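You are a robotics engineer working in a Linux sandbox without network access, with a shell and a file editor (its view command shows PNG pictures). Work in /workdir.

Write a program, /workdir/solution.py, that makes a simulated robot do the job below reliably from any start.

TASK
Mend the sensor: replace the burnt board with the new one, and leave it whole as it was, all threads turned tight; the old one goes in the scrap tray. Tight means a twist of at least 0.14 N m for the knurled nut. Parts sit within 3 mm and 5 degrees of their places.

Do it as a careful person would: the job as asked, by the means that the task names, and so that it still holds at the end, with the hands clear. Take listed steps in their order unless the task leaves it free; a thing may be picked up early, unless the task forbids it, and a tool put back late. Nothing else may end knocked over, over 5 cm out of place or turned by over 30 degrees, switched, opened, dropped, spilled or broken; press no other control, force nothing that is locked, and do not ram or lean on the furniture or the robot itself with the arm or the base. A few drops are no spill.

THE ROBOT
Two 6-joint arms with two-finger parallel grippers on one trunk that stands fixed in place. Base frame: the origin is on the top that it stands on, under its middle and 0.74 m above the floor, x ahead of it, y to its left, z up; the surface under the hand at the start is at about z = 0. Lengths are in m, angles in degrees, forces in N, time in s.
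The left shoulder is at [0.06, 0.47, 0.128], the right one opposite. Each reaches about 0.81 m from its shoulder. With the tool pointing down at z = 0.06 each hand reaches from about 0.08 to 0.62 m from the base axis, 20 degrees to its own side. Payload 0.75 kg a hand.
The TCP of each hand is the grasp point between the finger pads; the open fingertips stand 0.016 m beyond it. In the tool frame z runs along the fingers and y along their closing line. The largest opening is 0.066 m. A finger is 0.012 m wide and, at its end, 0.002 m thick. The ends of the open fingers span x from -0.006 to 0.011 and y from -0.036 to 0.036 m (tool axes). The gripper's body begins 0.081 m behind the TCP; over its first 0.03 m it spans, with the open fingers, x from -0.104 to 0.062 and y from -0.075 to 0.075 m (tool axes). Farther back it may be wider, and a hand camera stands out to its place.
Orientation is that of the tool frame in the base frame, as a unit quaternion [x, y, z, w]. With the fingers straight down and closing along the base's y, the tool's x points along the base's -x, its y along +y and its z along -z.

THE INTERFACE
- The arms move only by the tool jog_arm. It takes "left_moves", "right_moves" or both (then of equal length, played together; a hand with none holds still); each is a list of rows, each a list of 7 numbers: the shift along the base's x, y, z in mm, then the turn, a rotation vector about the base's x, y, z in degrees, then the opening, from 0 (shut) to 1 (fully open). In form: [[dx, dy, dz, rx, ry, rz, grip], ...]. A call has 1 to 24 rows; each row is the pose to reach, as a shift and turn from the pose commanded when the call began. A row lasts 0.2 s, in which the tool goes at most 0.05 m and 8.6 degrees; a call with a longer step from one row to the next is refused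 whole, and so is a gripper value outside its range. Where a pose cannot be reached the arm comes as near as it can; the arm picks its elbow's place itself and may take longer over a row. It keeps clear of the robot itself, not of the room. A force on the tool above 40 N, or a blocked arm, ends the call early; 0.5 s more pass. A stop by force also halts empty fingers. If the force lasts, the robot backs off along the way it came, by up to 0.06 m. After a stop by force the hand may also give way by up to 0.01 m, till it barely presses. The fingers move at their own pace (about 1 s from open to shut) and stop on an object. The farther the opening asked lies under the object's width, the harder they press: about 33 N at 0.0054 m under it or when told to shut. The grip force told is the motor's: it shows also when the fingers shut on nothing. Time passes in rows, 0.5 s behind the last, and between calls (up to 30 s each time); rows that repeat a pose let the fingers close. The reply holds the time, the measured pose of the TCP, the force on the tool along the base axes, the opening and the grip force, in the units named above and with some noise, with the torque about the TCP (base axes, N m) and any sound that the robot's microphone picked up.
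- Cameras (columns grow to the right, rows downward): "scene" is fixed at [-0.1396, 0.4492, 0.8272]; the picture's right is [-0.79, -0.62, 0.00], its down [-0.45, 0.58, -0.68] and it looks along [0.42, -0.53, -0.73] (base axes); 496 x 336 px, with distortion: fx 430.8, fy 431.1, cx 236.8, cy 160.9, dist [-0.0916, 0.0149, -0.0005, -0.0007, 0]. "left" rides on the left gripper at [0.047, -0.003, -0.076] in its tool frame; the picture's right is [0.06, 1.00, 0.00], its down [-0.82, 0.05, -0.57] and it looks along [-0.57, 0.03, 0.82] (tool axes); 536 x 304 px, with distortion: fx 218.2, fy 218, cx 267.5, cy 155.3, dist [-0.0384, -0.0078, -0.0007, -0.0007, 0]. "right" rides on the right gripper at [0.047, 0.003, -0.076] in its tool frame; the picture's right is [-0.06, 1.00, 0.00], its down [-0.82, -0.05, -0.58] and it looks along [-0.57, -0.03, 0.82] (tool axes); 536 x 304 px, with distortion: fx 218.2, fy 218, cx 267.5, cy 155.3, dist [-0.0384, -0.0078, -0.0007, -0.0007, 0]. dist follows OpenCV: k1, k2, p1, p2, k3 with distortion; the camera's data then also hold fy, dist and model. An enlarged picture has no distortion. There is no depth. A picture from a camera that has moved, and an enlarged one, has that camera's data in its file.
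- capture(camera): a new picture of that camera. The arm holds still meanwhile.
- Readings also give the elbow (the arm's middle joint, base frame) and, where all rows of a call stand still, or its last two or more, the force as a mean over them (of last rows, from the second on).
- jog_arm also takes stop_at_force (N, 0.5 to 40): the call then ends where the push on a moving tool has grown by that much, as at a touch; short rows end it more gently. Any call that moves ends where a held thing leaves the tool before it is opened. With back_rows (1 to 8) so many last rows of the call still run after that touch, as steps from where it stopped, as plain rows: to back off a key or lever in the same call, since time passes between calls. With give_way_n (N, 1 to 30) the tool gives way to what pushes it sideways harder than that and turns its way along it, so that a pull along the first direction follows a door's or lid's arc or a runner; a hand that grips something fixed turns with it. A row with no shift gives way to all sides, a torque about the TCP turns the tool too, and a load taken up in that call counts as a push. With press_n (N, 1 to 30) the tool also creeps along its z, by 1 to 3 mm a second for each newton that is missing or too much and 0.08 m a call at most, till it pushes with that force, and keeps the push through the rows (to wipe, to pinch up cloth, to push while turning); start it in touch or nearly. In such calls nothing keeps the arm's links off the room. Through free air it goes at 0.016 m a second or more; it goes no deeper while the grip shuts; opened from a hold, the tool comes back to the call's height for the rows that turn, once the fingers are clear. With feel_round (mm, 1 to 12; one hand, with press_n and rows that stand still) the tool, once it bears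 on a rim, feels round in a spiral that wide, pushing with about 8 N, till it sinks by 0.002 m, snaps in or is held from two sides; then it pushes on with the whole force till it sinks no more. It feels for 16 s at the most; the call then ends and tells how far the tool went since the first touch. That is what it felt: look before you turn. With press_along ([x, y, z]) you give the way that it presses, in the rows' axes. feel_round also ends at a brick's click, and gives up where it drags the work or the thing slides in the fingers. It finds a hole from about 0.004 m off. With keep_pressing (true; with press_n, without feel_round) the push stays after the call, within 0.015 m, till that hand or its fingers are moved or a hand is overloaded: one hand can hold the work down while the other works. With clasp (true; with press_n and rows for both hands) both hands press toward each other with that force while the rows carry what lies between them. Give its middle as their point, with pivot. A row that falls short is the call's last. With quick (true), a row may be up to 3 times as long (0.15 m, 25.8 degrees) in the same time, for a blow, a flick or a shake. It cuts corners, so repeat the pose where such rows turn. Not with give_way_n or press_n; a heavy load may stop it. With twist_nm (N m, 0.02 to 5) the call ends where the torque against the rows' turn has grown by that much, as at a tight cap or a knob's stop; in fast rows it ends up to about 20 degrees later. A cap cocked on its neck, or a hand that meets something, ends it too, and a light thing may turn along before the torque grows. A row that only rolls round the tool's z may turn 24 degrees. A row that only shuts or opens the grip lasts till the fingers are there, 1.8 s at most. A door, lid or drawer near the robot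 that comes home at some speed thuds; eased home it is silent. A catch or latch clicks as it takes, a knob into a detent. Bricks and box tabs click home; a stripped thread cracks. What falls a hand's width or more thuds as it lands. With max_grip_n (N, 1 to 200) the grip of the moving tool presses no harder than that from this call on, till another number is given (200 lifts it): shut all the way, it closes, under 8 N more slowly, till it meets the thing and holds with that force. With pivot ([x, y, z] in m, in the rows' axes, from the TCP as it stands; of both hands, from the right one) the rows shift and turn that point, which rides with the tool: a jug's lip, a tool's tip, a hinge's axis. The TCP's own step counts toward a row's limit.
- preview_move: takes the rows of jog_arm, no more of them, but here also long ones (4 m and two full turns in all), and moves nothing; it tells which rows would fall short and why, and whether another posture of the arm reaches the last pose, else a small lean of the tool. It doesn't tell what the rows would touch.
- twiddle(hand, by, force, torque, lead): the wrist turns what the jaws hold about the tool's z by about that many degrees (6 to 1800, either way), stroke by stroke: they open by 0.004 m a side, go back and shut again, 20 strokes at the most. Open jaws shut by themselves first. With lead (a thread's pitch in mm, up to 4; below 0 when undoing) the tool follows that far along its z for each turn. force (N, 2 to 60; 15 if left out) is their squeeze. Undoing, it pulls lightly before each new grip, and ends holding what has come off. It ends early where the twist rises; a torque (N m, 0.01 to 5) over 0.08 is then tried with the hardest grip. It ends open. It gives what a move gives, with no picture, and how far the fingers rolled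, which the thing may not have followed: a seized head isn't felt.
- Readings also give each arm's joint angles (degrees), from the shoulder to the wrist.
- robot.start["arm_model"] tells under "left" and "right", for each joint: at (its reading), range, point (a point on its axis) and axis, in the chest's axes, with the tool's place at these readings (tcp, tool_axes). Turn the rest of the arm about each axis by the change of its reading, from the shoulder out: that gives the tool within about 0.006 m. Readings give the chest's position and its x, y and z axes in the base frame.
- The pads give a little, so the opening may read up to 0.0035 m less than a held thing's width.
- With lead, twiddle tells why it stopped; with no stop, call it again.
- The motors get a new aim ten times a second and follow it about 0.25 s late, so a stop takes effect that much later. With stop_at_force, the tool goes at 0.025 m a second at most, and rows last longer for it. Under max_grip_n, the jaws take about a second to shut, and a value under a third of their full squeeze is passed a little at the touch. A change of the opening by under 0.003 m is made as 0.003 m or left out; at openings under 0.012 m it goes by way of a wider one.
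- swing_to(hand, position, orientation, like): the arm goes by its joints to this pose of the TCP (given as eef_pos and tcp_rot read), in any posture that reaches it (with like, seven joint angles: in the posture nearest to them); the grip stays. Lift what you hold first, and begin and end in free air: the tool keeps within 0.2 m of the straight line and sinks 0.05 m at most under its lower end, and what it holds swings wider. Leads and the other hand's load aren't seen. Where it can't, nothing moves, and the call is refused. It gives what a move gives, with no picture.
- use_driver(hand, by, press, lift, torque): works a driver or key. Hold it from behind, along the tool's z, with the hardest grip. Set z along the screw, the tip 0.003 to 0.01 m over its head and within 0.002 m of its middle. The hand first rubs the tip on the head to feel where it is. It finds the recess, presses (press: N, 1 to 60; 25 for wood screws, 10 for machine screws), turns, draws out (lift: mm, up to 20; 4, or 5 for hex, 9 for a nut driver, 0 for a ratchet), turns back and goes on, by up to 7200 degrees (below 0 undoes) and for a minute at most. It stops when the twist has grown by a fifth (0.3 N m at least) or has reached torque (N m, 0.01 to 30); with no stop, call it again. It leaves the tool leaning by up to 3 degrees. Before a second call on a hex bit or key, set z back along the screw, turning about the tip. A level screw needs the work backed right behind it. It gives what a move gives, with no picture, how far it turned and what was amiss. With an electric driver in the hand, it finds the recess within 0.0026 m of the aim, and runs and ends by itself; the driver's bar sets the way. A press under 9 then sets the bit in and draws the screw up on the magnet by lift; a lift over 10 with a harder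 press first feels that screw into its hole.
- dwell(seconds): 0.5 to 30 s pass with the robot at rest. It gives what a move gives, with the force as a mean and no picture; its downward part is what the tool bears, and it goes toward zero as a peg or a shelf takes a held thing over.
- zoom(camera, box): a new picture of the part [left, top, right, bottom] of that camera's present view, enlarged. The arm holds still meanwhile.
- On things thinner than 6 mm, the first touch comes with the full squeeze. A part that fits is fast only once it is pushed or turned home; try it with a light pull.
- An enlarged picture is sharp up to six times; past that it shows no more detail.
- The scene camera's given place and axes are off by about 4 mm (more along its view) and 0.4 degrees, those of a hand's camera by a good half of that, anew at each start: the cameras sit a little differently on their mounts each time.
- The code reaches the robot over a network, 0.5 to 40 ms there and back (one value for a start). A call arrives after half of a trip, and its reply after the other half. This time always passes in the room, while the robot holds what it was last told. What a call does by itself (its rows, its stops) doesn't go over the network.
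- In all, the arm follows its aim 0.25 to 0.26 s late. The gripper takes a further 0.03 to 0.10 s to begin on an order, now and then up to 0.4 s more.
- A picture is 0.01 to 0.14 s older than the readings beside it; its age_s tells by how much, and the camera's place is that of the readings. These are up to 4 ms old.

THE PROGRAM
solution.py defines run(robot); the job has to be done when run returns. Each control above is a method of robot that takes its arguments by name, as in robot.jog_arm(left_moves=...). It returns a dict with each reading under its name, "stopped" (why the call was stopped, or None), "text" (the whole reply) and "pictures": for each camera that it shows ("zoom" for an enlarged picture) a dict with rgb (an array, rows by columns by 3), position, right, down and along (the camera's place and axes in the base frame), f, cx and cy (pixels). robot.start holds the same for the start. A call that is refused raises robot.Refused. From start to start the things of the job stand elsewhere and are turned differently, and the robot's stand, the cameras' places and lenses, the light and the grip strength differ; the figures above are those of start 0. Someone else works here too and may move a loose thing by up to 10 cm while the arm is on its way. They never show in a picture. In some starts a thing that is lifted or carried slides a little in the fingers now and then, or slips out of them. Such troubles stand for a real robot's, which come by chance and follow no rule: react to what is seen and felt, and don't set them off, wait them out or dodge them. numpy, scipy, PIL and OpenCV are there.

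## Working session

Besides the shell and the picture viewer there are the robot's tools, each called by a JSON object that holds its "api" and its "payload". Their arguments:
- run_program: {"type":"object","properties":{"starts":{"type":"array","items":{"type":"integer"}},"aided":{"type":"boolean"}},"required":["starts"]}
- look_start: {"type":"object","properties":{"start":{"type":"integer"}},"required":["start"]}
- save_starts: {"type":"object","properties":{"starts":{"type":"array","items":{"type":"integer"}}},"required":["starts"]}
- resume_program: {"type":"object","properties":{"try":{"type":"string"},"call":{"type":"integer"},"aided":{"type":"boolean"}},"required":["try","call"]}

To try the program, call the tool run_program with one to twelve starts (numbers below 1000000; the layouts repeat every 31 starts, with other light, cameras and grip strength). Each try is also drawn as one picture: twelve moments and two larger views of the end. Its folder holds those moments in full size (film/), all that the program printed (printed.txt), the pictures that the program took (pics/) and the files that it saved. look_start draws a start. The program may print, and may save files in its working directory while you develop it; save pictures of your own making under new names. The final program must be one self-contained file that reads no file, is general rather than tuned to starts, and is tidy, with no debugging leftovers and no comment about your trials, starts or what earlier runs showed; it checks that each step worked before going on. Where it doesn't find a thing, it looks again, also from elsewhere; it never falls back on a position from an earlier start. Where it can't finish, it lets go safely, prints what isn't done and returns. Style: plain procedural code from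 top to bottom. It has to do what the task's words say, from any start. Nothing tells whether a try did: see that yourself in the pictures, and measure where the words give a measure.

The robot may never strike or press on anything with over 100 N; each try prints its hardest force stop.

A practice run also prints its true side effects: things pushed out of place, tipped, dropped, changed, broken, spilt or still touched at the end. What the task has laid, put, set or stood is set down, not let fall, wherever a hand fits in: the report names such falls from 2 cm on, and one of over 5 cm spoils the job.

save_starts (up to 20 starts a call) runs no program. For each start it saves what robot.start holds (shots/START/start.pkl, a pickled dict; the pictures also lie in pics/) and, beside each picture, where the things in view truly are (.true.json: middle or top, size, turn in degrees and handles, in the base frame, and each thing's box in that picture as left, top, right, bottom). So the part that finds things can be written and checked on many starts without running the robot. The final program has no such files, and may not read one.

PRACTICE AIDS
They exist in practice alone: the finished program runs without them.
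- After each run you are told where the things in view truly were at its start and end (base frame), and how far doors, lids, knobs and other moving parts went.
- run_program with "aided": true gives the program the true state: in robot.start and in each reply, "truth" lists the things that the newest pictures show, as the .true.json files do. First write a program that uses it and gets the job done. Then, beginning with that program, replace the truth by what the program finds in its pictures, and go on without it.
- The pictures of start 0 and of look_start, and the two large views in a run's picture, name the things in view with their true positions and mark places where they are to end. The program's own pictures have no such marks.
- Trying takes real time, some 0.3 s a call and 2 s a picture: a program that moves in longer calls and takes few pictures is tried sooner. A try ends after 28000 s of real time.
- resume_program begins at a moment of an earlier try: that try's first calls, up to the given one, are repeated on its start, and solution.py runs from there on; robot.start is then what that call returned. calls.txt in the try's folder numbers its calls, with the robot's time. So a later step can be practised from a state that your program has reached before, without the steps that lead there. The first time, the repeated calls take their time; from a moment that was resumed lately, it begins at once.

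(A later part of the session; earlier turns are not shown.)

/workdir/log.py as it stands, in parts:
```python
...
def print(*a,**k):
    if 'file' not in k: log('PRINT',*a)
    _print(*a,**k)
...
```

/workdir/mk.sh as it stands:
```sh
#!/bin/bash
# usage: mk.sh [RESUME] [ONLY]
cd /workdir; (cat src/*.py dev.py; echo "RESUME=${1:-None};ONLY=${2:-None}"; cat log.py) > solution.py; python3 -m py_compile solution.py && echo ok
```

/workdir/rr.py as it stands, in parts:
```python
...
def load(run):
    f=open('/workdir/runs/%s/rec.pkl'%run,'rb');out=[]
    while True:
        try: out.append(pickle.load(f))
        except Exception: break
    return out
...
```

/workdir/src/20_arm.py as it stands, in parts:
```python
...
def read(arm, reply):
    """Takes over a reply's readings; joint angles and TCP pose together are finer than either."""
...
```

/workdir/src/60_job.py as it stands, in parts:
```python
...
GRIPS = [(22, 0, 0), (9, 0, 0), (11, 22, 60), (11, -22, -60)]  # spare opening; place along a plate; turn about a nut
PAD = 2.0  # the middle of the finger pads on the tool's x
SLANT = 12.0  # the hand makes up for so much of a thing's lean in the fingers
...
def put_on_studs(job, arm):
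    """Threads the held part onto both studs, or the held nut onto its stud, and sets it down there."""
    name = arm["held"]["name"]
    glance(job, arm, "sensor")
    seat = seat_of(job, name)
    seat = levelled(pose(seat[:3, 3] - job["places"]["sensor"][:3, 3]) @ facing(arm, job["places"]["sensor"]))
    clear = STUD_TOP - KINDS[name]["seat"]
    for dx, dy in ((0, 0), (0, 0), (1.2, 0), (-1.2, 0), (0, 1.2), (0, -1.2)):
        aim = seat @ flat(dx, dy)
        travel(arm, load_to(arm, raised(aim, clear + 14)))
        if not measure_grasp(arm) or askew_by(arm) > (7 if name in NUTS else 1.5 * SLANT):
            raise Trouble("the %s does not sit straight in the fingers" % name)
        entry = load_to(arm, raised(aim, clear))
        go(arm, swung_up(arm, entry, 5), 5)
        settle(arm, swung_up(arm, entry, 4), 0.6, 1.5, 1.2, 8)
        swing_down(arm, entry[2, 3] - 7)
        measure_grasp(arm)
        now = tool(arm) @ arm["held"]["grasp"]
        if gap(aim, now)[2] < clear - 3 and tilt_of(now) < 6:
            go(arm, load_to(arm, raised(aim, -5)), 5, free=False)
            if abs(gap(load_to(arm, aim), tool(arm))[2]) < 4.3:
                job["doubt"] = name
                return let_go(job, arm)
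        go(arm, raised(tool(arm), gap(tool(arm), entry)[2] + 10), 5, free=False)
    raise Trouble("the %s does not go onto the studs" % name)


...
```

```bash
cd /workdir && awk '/STEP 10/,/STEP 11/' runs/050_start2495/log.txt | grep -E "settle|from|swing|grasp|PRINT|located|go z" | tail -n +121 | cut -c1-200; for r in 044_start1258:13 042_start957:8 050_start2484:13; do k=${r#*:}; echo == $r; awk "/STEP $k /,/STEP $((k+1)) /" runs/${r%:*}/log.txt | grep -E "from|swing|PRINT|located.*sensor" | head -40 | cut -c1-170; done
```

```text
[803 865]   from (299.9 29.6 101.1)
[805 868]   swing 90.4 (298.6 30.9 90.7) F(0.8 -1.9 2.1) Tz-0.03 w48.9 
[806 868]   grasp True (2.9 -0.0 -16.5 0.0 -2.2 -0.2) [(296, 31, 73, -59.0, 0)] [(296, 30, 0, -59.0, 0)]
[807 870]   go z38 (-0.9 1.0 6.7 -0.8 -0.3 -0.0) F(1.8 -2.4 8.0) Tz-0.01 w48.9 
[815 877]  located left sensor (297.0 32.4 -2.0 120.3) [(296, 30, 0, -59.0, 0)] {} 3
== 044_start1258:13
[679 769]   from (201.3 -17.3 105.4)
[681 772]   swing 94.4 (199.9 -15.7 101.6) F(-0.8 -3.9 18.9) Tz0.01 w17.7 
[694 782]   from (202.3 -17.0 105.0)
[696 785]   swing 94.5 (202.8 -17.3 101.3) F(-2.9 -10.2 13.7) Tz0.01 w17.7 
[705 791]   from (201.1 -16.7 105.1)
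[707 794]   swing 94.1 (200.2 -17.5 101.5) F(-0.8 -2.7 15.6) Tz0.02 w17.7 
[714 800]   from (203.0 -15.4 104.1)
[716 802]   swing 94.2 (203.9 -15.7 101.4) F(-3.0 -8.6 16.5) Tz0.04 w17.7 
[722 807]   from (202.7 -17.8 105.5)
[724 810]   swing 94.1 (202.2 -18.7 101.5) F(-2.5 -6.5 16.6) Tz0.00 w17.7 
[730 814]   from (201.0 -15.2 105.1)
[732 817]   swing 94.3 (201.7 -13.5 101.2) F(-1.7 -8.7 13.5) Tz0.03 w17.7 
[734 819] PRINT Trying again: the near nut does not go onto the studs
[753 836]  located right sensor (172.9 -46.5 0.9 46.3) [(176, -43, 0, -134.0, 0)] {} 5
[784 864]   from (200.2 -17.3 105.2)
[786 867]   swing 95.2 (200.2 -18.2 101.8) F(-3.2 -9.3 16.4) Tz0.01 w17.7 
[797 875]   from (200.1 -17.5 106.4)
[799 878]   swing 95.1 (201.0 -19.5 102.1) F(-3.0 -8.4 13.6) Tz-0.04 w17.7 
[807 884]   from (199.1 -17.9 105.8)
[809 887]   swing 95.2 (200.5 -17.1 95.9) F(-1.0 -2.0 1.8) Tz0.00 w17.7 
[822 897]  located right sensor (173.2 -46.8 0.9 46.1) [(176, -43, 0, -134.0, 0)] {'near nut': np.float64(73.3)} 6
== 042_start957:8
[426 517]  located left sensor (219.2 -11.0 -2.7 68.0) [(221, -10, 0, -111.0, 0)] {} 0
[453 544]   from (218.7 -13.8 101.1)
[455 548]   swing 90.6 (218.7 -15.3 99.8) F(-2.8 7.4 15.8) Tz0.04 w49.3 
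[462 552]   from (218.7 -13.2 101.8)
[464 555]   swing 90.5 (218.0 -14.4 99.8) F(-4.0 10.0 17.4) Tz0.01 w49.3 
[477 564]   from (219.0 -12.2 102.2)
[479 567]   swing 90.5 (219.5 -15.0 99.8) F(-2.9 8.8 16.0) Tz0.01 w49.3 
[485 571]   from (217.8 -13.6 102.0)
[487 574]   swing 90.5 (218.2 -14.1 99.7) F(-3.9 12.4 15.1) Tz0.01 w49.3 
[497 581]   from (217.5 -13.0 102.7)
[499 584]   swing 90.6 (217.1 -13.7 99.7) F(-0.5 3.2 13.4) Tz0.01 w49.3 
[507 590]   from (219.4 -13.5 101.6)
[509 592]   swing 90.6 (219.3 -13.7 99.8) F(-1.5 5.2 19.8) Tz0.02 w49.3 
[511 594] PRINT Trying again: the new board does not go onto the studs
[527 610]  located left sensor (219.7 -10.4 -1.9 68.1) [(221, -11, 0, -111.0, 0)] {} 0
[548 630]   from (219.3 -12.9 102.2)
[549 632]   swing 90.3 (218.5 -11.4 90.9) F(-0.2 4.5 0.6) Tz0.00 w49.3 
[559 641]  located left sensor (219.6 -10.3 -1.8 68.0) [(221, -11, 0, -111.0, 0)] {} 1
== 050_start2484:13
[658 728]   from (176.5 45.3 105.8)
[660 730]   swing 94.7 (177.1 47.2 101.1) F(-2.0 -11.9 10.2) Tz-0.02 w17.5 
[669 737]   from (176.0 44.5 105.2)
[671 740]   swing 94.8 (176.2 43.9 100.7) F(-1.7 -6.0 5.8) Tz0.03 w17.5 
[684 750]   from (175.4 42.7 106.0)
[686 753]   swing 94.9 (175.4 41.0 101.6) F(-1.3 -4.5 12.8) Tz0.02 w17.5 
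[691 756]   from (177.4 46.2 107.2)
[693 760]   swing 94.9 (178.0 46.4 101.3) F(-0.6 -2.2 13.8) Tz0.01 w17.5 
[702 766]   from (177.5 44.4 105.4)
[704 769]   swing 94.8 (178.3 46.1 101.4) F(-1.8 -6.7 7.6) Tz0.01 w17.5 
[710 773]   from (175.4 45.2 104.8)
[712 776]   swing 94.9 (176.3 45.0 94.1) F(0.1 2.2 2.1) Tz0.00 w17.5 
[725 786]  located right sensor (150.2 15.4 1.2 49.5) [(156, 19, 0, -131.0, 0)] {'near nut': np.float64(72.8)} 6
```

```bash
cd /workdir && cat src/40_parts.py | head -120; cat rr.py lib.py
```

```text
# ---------------------------------------------------------------- the things of the job

STUD_X, STUD_TOP, BASE_TOP, NUT_SEAT, NUT_LOOSE, TRAY_FLOOR = 38.0, 82.0, 20.0, 67.0, 73.0, 4.0
HOLES = [(3.55, 3.55, 3.55, STUD_X), (3.55, 3.55, 3.55, -STUD_X)]


def kind(shape, colour, patches, **more):
    """colour: hue, its tolerance, and the ranges of saturation and brightness against the table, at the patches.
    A glossy thing has a second such colour, its glare."""
    x, y, z = patches
    return dict(shape=shape, colour=colour, half=(shape[0]["a"], shape[0]["b"]), top=shape[0]["high"],
                patches=np.array([(i * u, j * y, z) for u in x for i in (1, -1) for j in (1, -1)], float), **more)


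def plate(half, corner, thick, seat, depth, colour, opening=(), extra=(), **more):
    """A part of the stack; depth is how far above its underside the fingertips take it."""
    return kind([prism(48, half, corner, 0, thick, holes=HOLES + list(opening)), *extra], colour,
                ((29, 42), 16, thick), seat=seat, x=0, depth=depth, **more)


def nut_kind(tip, middle, **more):
    """The nut with its top tipped toward x by this angle, and the middle of its knurled body at this height."""
    lay, bore = pose((0, 0, middle), (0, tip, 0)) @ flat(0, 0, -7.5), [(3.2, 3.2, 3.2, 0)]
    shape = [prism(9.9, 9.9, 9.9, 2, 13, holes=bore, lay=lay)]
    if tip:
        shape.append(prism(6.5, 6.5, 6.5, 0, 2, holes=bore, lay=lay))
    return kind(shape, (175, 180, 0, 0.3, -1.4, 1), ((4.5,), 4.5, 13), seat=NUT_LOOSE, depth=3, crisp=0.75,
                tipped=tip, middle=middle) | more


NUT = nut_kind(0, 7.5)
NUT_FORMS = [NUT, nut_kind(180, 5.5, crisp=0.69), nut_kind(90, 9.9, turns=range(0, 360, 45))]
KINDS = {
    "base": kind([prism(62, 42, 2, 4.5, BASE_TOP, fillet=2)], (175, 50, 0.05, 0.35, -1.5, -0.1),
                 ((25, 55), 35, BASE_TOP)),
    "burnt board": plate(25, 1, 9, 20, 2.5, (315, 35, 0.15, 0.7, -1.5, 0.3), glare=(260, 55, 0.05, 0.2, -0.8, 0.35)),
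    "new board": plate(25, 1, 9, 20, 2.5, (233, 25, 0.22, 0.9, -1.5, 0.4)),
    "lamp frame": plate(22, 1, 14, 29, 5, (180, 180, 0, 0.2, -0.35, 1), [(22, 15, 0, 0)]),
    "window": plate(25, 1, 8, 43, 2, (188, 45, 0.07, 0.36, -0.5, 0.8), crisp=0.7),
    "gel carrier": plate(22, 1, 8, 51, 2.5, (0, 25, 0.3, 1.5, -1.2, 0.6),
                         extra=[prism(20, 13.5, 3, 8, 19, fillet=2, rims=())]),
    "bezel": plate(25, 4, 8, 59, 2, (185, 20, 0.4, 1.5, -1.8, 0.6), [(22, 15.2, 0, 0)]),
    "near nut": dict(NUT, x=STUD_X),
    "far nut": dict(NUT, x=-STUD_X),
    "scrap tray": kind([prism(75, 50, 8, 0, 25, holes=[(72, 47, 5, 0)], rims=(1,))], (30, 18, 0.35, 1.2, -1.6, 0.4),
                       ((25, 60), 36, 12)),
}
COVER = ["lamp frame", "window", "gel carrier", "bezel"]
NUTS = ["near nut", "far nut"]
PARTS = ["burnt board", "new board"] + COVER + NUTS
FALLEN = {name: NUT_FORMS if name in NUTS else [KINDS[name]] for name in PARTS}
FALLEN["window"] = [dict(KINDS["window"], shape=[prism(48, 25, 1, 0, 8, fillet=0.2)])]  # only its outline shows


def sensor_kind(on):
    """The base with these parts and nuts on it, each at its height."""
    shape, face = list(KINDS["base"]["shape"]), KINDS["base"]
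    stack = sorted((name for name in on if name not in NUTS), key=on.get)
    for name in stack:
        face = KINDS[name]
        blocks = lifted(face["shape"], face["seat"])
        if name != stack[-1]:
            blocks = [prism(s["a"], s["b"], s["r"], s["low"], s["high"], fillet=s["fillet"], rims=()) for s in blocks]
        shape += blocks
    for name in NUTS:
        x = KINDS[name]["x"]
        if name in on:
            shape += lifted(NUT["shape"], on[name], x)
        else:
            shape.append(prism(2.9, 2.9, 2.9, BASE_TOP, STUD_TOP - 1, x, rims=(1,)))
    seat = face.get("seat", 0)
    return dict(face, shape=shape, patches=face["patches"] + (0, 0, seat), top=face["top"] + seat, crisp=1,
                box=(62, 42, STUD_TOP))


def box_of(thing):
    return thing.get("box", (*thing["half"], thing["top"]))


def corners(T, thing, margin):
    a, b, top = box_of(thing)
    a, b = max(a + margin, 38), max(b + margin, 38)
    return apply(T, [(i * a, j * b, z) for i in (1, -1) for j in (1, -1) for z in (0, top)])


# ---------------------------------------------------------------- finding them in a picture

GRID = np.stack([*np.meshgrid(np.arange(0, 500, 5.0), np.arange(-480, 485, 5.0)), np.zeros((193, 100))], -1)
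# How a fallen part may lie: its height, and its lean sideways and lengthways.
ASKEW = [(0, 0, 0), (12, 25, 0), (12, -25, 0), (25, 42, 0), (25, -42, 0), (10, 0, 12), (10, 0, -12), (28, 0, 32),
         (28, 0, -32), (65, 0, 20), (65, 0, -20), (18, 0, 0), (42, 0, 0), (66, 0, 0)]


def table_in(picture):
    """Where the cells of GRID lie in the picture, and which of them it shows."""
    seen = apply(inv(picture["pose"]), GRID)
    pixels = project(picture, seen)
    ahead = (seen[..., 2] > 0) & (norm(seen, axis=-1) < 600)
    return pixels, ahead & inside(picture, pixels, 2) & ~behind_hand(picture, seen)


def overview(job, arm):
    """A whole picture; the table's colour in it becomes the measure for all other colours."""
    picture = take(arm)
    pixels, shown = table_in(picture)
    shown &= (GRID[..., 0] > 60) & (GRID[..., 0] < 400)
    if (shown & job["bare"]).sum() > 300:
        shown &= job["bare"]
    if shown.sum() > 300:
        picture["table"] = arm["table"] = np.median(sample(picture["rgb"], pixels)[shown], 0)
    return picture


def colours(picture):
    """Hue, saturation and brightness of each pixel, against the table's colour."""
    if "colours" not in picture:
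        change = np.log((cv2.blur(picture["rgb"], (3, 3)) + 8.0) / (picture["table"] + 8.0))
        u, v = change @ (1, 0, -1) / np.sqrt(2), change @ (1, -2, 1) / np.sqrt(6)
        layers = [np.degrees(np.arctan2(v, u)), np.hypot(u, v), change.mean(2)]
        picture["colours"] = np.dstack(layers).astype(np.float32)
import pickle,sys,numpy as np,cv2
np.set_printoptions(precision=2,suppress=True,linewidth=220)
def load(run):
    f=open('/workdir/runs/%s/rec.pkl'%run,'rb');out=[]
    while True:
        try: out.append(pickle.load(f))
        except Exception: break
    return out
def pic(rep):
    p=dict(list(rep['pictures'].values())[0]);p['rgb']=cv2.imdecode(p['rgb'],1);return p
if __name__=='__main__':
    R=load(sys.argv[1]);a,b=int(sys.argv[2]),int(sys.argv[3])
    for k,(n,kw,rep) in list(enumerate(R))[a:b+1]:
        h='left' if 'left_moves' in kw or kw.get('hand')=='left' or n=='start' else 'right'
        if isinstance(rep,str) or h+'_eef_pos' not in rep: print(k,n,rep if isinstance(rep,str) else '');continue
        rows=np.array(kw.get(h+'_moves',[[0]]))
        print(k,h[0],len(rows),rows[-1],np.array(rep[h+'_eef_pos'])*1000,np.array(rep[h+'_joint angles'])[[0,1,3,4,5,6]],rep[h+'_wrist_force'],[l for l in rep['text'].split('\n') if not l.startswith(('left_','right_','chest','time_s'))])
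import glob
exec(''.join(open(f).read() for f in sorted(glob.glob('/workdir/src/[1-8]*.py'))))
np.set_printoptions(precision=2,suppress=True,linewidth=220)
class Fake:
    def __init__(s,start): s.start=start
def ik(arm,C,q):
    q=q.copy()
    for _ in range(30):
        T,J=forward(arm,q);m=gap(T,C);st=np.linalg.solve(J.T@J+1e-4*np.eye(6),J.T@m);q+=st*min(1,15/abs(st).max())
    return q
import pickle,rr
from mont import mont
def pictures_of(run,state,first=None):
    arm=pickle.load(open('/workdir/runs/'+state+'.pkl','rb'))[0]
    out={}
    for k,(n,kw,rep) in enumerate(rr.load(run)):
        if isinstance(rep,str): continue
        if arm['side']+'_eef_pos' in rep: read(arm,rep)
        if n in('zoom','capture'):
            p=rr.pic(rep);p.update(pose=camera(arm),q=arm['q'],mount=arm['mount'],width=arm['width'],held=None,tool=tool(arm),truth=rep.get('truth'));out[k]=p
    return arm,out
def overlay(pic,T,shape,scale=2,color=(255,0,255)):
    im=cv2.resize(pic['rgb'],None,fx=scale,fy=scale,interpolation=cv2.INTER_CUBIC)
    p,t=edges(pic,T,shape)
    for u,v in (project(pic,apply(T,p))+0.5)*scale-0.5: cv2.circle(im,(int(round(u)),int(round(v))),0,color,-1)
    return im
def topview(pic,T,z,a=55,b=32,s=10):
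    X,Y=np.meshgrid(np.arange(-a,a,1/s),np.arange(-b,b,1/s))
    im=sample(pic['rgb'],project(pic,apply(T,np.stack([X,Y,0*X+z],-1))))
    for x in range(-50,51,10): 
        for y in range(-30,31,5): cv2.drawMarker(im,(int((x+a)*s),int((y+b)*s)),(255,0,255),cv2.MARKER_CROSS,5)
    return im
def job_of(run,k=1):
    f=sorted(glob.glob('/workdir/runs/%s/job%d_*.pkl'%(run,k)))[0]
    return pickle.load(open(f,'rb'))[1]
def pics_of(run,k=1,job=None):
    job=job or job_of(run,k);out={}
    for n,(name,kw,rep) in enumerate(rr.load(run)):
        if isinstance(rep,str): continue
        for arm in job['arms']:
            if arm['side']+'_eef_pos' in rep: read(arm,rep)
        if name in('zoom','capture'):
            arm=job['arms'][kw['camera']=='right']
            p=rr.pic(rep);p.update(pose=camera(arm),q=arm['q'],mount=arm['mount'],width=arm['width'],held=None,tool=tool(arm),truth=rep.get('truth'),table=arm['table'],side=arm['side']);out[n]=p
    return job,out
def shrunk(p,k):
    q={a:b for a,b in p.items() if a not in('maps','colours')}
    q['rgb']=cv2.resize(p['rgb'],None,fx=k,fy=k,interpolation=cv2.INTER_AREA);q['f']=p['f']*k;q['cx']=(p['cx']+.5)*k-.5;q['cy']=(p['cy']+.5)*k-.5
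    if 'fy' in q:q['fy']=p['fy']*k
    return q
```

```bash
cd /workdir && cat > t33.py <<'E'
import rr,glob,os
for run in sorted(glob.glob('runs/048_start*')+glob.glob('runs/050_start*')):
    R=rr.load(os.path.basename(run))
    first={};last={}
    for n,kw,rep in R:
        if isinstance(rep,dict) and rep.get('truth'):
            for t in rep['truth']:
                first.setdefault(t['name'],t);last[t['name']]=t
    names=['burnt board','board','lamp frame','acrylic window','gel carrier','sensor bezel']
    b0,b1=first['sensor base']['yaw'],last['sensor base']['yaw']
    w=lambda a:round((a+180)%360-180)
    print(os.path.basename(run),'base',b0,b1,[(n.split()[-1],w(first[n]['yaw']-b0),w(last[n]['yaw']-b1)) for n in names[1:] if n in first])
print(last.keys());print(first['board']);print(first['gel carrier']);print(first['sensor base'])
E
python3 t33.py
```

```text
048_start1861 base -71.0 -71.0 [('board', -16, 0), ('frame', 0, 0), ('window', 0, 0), ('carrier', 0, 0), ('bezel', 0, 0)]
048_start1866 base -143.0 -143.0 [('board', 51, 0), ('frame', 0, 0), ('window', 0, 0), ('carrier', 0, 0), ('bezel', 0, 0)]
048_start1867 base -89.0 -89.0 [('board', 1, -1), ('frame', 0, -1), ('window', 0, -1), ('carrier', 0, -1), ('bezel', 0, -1)]
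048_start1874 base -103.0 -103.0 [('board', 9, 0), ('frame', 0, 0), ('window', 0, 0), ('carrier', 0, 0), ('bezel', 0, 0)]
048_start1878 base -134.0 -133.0 [('board', 37, -1), ('frame', 0, 0), ('window', 0, -1), ('carrier', 0, -1), ('bezel', 0, -1)]
048_start1881 base -140.0 -139.0 [('board', 52, -1), ('frame', 0, 0), ('window', 0, -1), ('carrier', 0, -1), ('bezel', 0, -1)]
048_start1882 base -93.0 -93.0 [('board', 2, 0), ('frame', 0, 0), ('window', 0, 0), ('carrier', 0, 0), ('bezel', 0, 0)]
048_start1883 base -98.0 -101.0 [('board', 1, 0), ('frame', 0, 0), ('window', 0, 0), ('carrier', 0, 0), ('bezel', 0, -1)]
048_start1884 base -118.0 -118.0 [('board', 20, -1), ('frame', 0, -1), ('window', 0, 0), ('carrier', 0, 0), ('bezel', 0, 0)]
048_start1885 base -126.0 -126.0 [('board', 31, 0), ('frame', 0, -1), ('window', 0, 0), ('carrier', 0, 0), ('bezel', 0, 0)]
048_start1887 base -112.0 -112.0 [('board', 26, 1), ('frame', 0, 0), ('window', 0, 0), ('carrier', 0, 0), ('bezel', 0, 0)]
048_start1889 base -93.0 -94.0 [('board', 8, 0), ('frame', 0, 0), ('window', 0, 0), ('carrier', 0, 0), ('bezel', 0, 0)]
050_start2179 base -139.0 -140.0 [('board', 33, 0), ('frame', 0, 0), ('window', 0, 0), ('carrier', 0, 0), ('bezel', 0, 0)]
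050_start2182 base -126.0 -125.0 [('board', 21, 0), ('frame', 0, 0), ('window', 0, -1), ('carrier', 0, -1), ('bezel', 0, -1)]
050_start2186 base -137.0 -136.0 [('board', 47, 1), ('frame', 0, 0), ('window', 0, 0), ('carrier', 0, 0), ('bezel', 0, 0)]
050_start2484 base -131.0 -131.0 [('board', 28, -1), ('frame', 0, 0), ('window', 0, -1), ('carrier', 0, 0), ('bezel', 0, 0)]
050_start2489 base -139.0 -138.0 [('board', 33, 0), ('frame', 0, -1), ('window', 0, 0), ('carrier', 0, 0), ('bezel', 0, -1)]
050_start2491 base -113.0 -113.0 [('board', 24, 0), ('frame', 0, 0), ('window', 0, 0), ('carrier', 0, 0), ('bezel', 0, 0)]
050_start2495 base -59.0 -57.0 [('board', -38, -1), ('frame', 0, -1), ('window', 0, 0), ('carrier', 0, 0), ('bezel', 0, -1)]
050_start2496 base -137.0 -140.0 [('board', 47, 0), ('frame', 0, 0), ('window', 0, 0), ('carrier', 0, 0), ('bezel', 0, 0)]
050_start2497 base -154.0 -152.0 [('board', 52, 0), ('frame', 0, 0), ('window', 0, 0), ('carrier', 0, 0), ('bezel', 0, 0)]
050_start2506 base -143.0 -143.0 [('board', 52, 0), ('frame', 0, 1), ('window', 0, 0), ('carrier', 0, 0), ('bezel', 0, 0)]
050_start2508 base -107.0 -113.0 [('board', 7, 0), ('frame', 0, 1), ('window', 0, 0), ('carrier', 0, 0), ('bezel', 0, 0)]
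050_start2510 base -83.0 -82.0 [('board', -4, 0), ('frame', 0, 0), ('window', 0, 0), ('carrier', 0, -1), ('bezel', 0, -1)]
dict_keys(['sensor base', 'board', 'lamp frame', 'acrylic window', 'gel carrier', 'sensor bezel', 'knurled nut', 'burnt board', 'scrap', 'scrap tray', 'touch sensor leaflet', 'backdrop cloth'])
{'name': 'board', 'centre': [0.291, 0.3, 0.008], 'size': [0.096, 0.05, 0.015], 'yaw': -87.0, 'tilt': 0, 'foot_top_z': [0.0, 0.015]}
{'name': 'gel carrier', 'centre': [0.238, 0.003, 0.06], 'size': [0.096, 0.044, 0.019], 'yaw': -83.0, 'tilt': 0, 'foot_top_z': [0.051, 0.07]}
{'name': 'sensor base', 'centre': [0.238, 0.003, 0.041], 'size': [0.124, 0.084, 0.082], 'yaw': -83.0, 'tilt': 0, 'foot_top_z': [0.0, 0.082]}
```

```bash
cd /workdir && python3 - <<'E'
p='src/60_job.py';s=open(p).read()
s=s.replace("""PAD = 2.0  # the middle""","""AIMS = [(0, 0), (0, 0), (1.2, 0), (-1.2, 0), (0, 1.2), (0, -1.2),  # beside the seat, for each go at the studs
        (1.4, 1.4), (-1.4, -1.4), (1.4, -1.4), (-1.4, 1.4)]
PAD = 2.0  # the middle""")
s=s.replace("for dx, dy in ((0, 0), (0, 0), (1.2, 0), (-1.2, 0), (0, 1.2), (0, -1.2)):","for dx, dy in AIMS:")
open(p,'w').write(s)
E
diff src/60_job.py old/src_049/60_job.py; ./mk.sh None None; python3 -c "
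print([(s,s%31) for s in (2170,2172,2173,2175,2178,2179,2180,2182,2183,2186,2189,2190)])
print([(s,s%31) for s in (2484,2489,2491,2495,2496,2497,2506,2508,2510)])
print([(s,s%31) for s in (1861,1866,1867,1874,1878,1881,1882,1883,1884,1885,1887,1889)])
print(2790%31,3100%31)"
```

```text
6,7d5
< AIMS = [(0, 0), (0, 0), (1.2, 0), (-1.2, 0), (0, 1.2), (0, -1.2),  # beside the seat, for each go at the studs
<         (1.4, 1.4), (-1.4, -1.4), (1.4, -1.4), (-1.4, 1.4)]
169c167
<     for dx, dy in AIMS:
---
>     for dx, dy in ((0, 0), (0, 0), (1.2, 0), (-1.2, 0), (0, 1.2), (0, -1.2)):
ok
[(2170, 0), (2172, 2), (2173, 3), (2175, 5), (2178, 8), (2179, 9), (2180, 10), (2182, 12), (2183, 13), (2186, 16), (2189, 19), (2190, 20)]
[(2484, 4), (2489, 9), (2491, 11), (2495, 15), (2496, 16), (2497, 17), (2506, 26), (2508, 28), (2510, 30)]
[(1861, 1), (1866, 6), (1867, 7), (1874, 14), (1878, 18), (1881, 21), (1882, 22), (1883, 23), (1884, 24), (1885, 25), (1887, 27), (1889, 29)]
0 0
```

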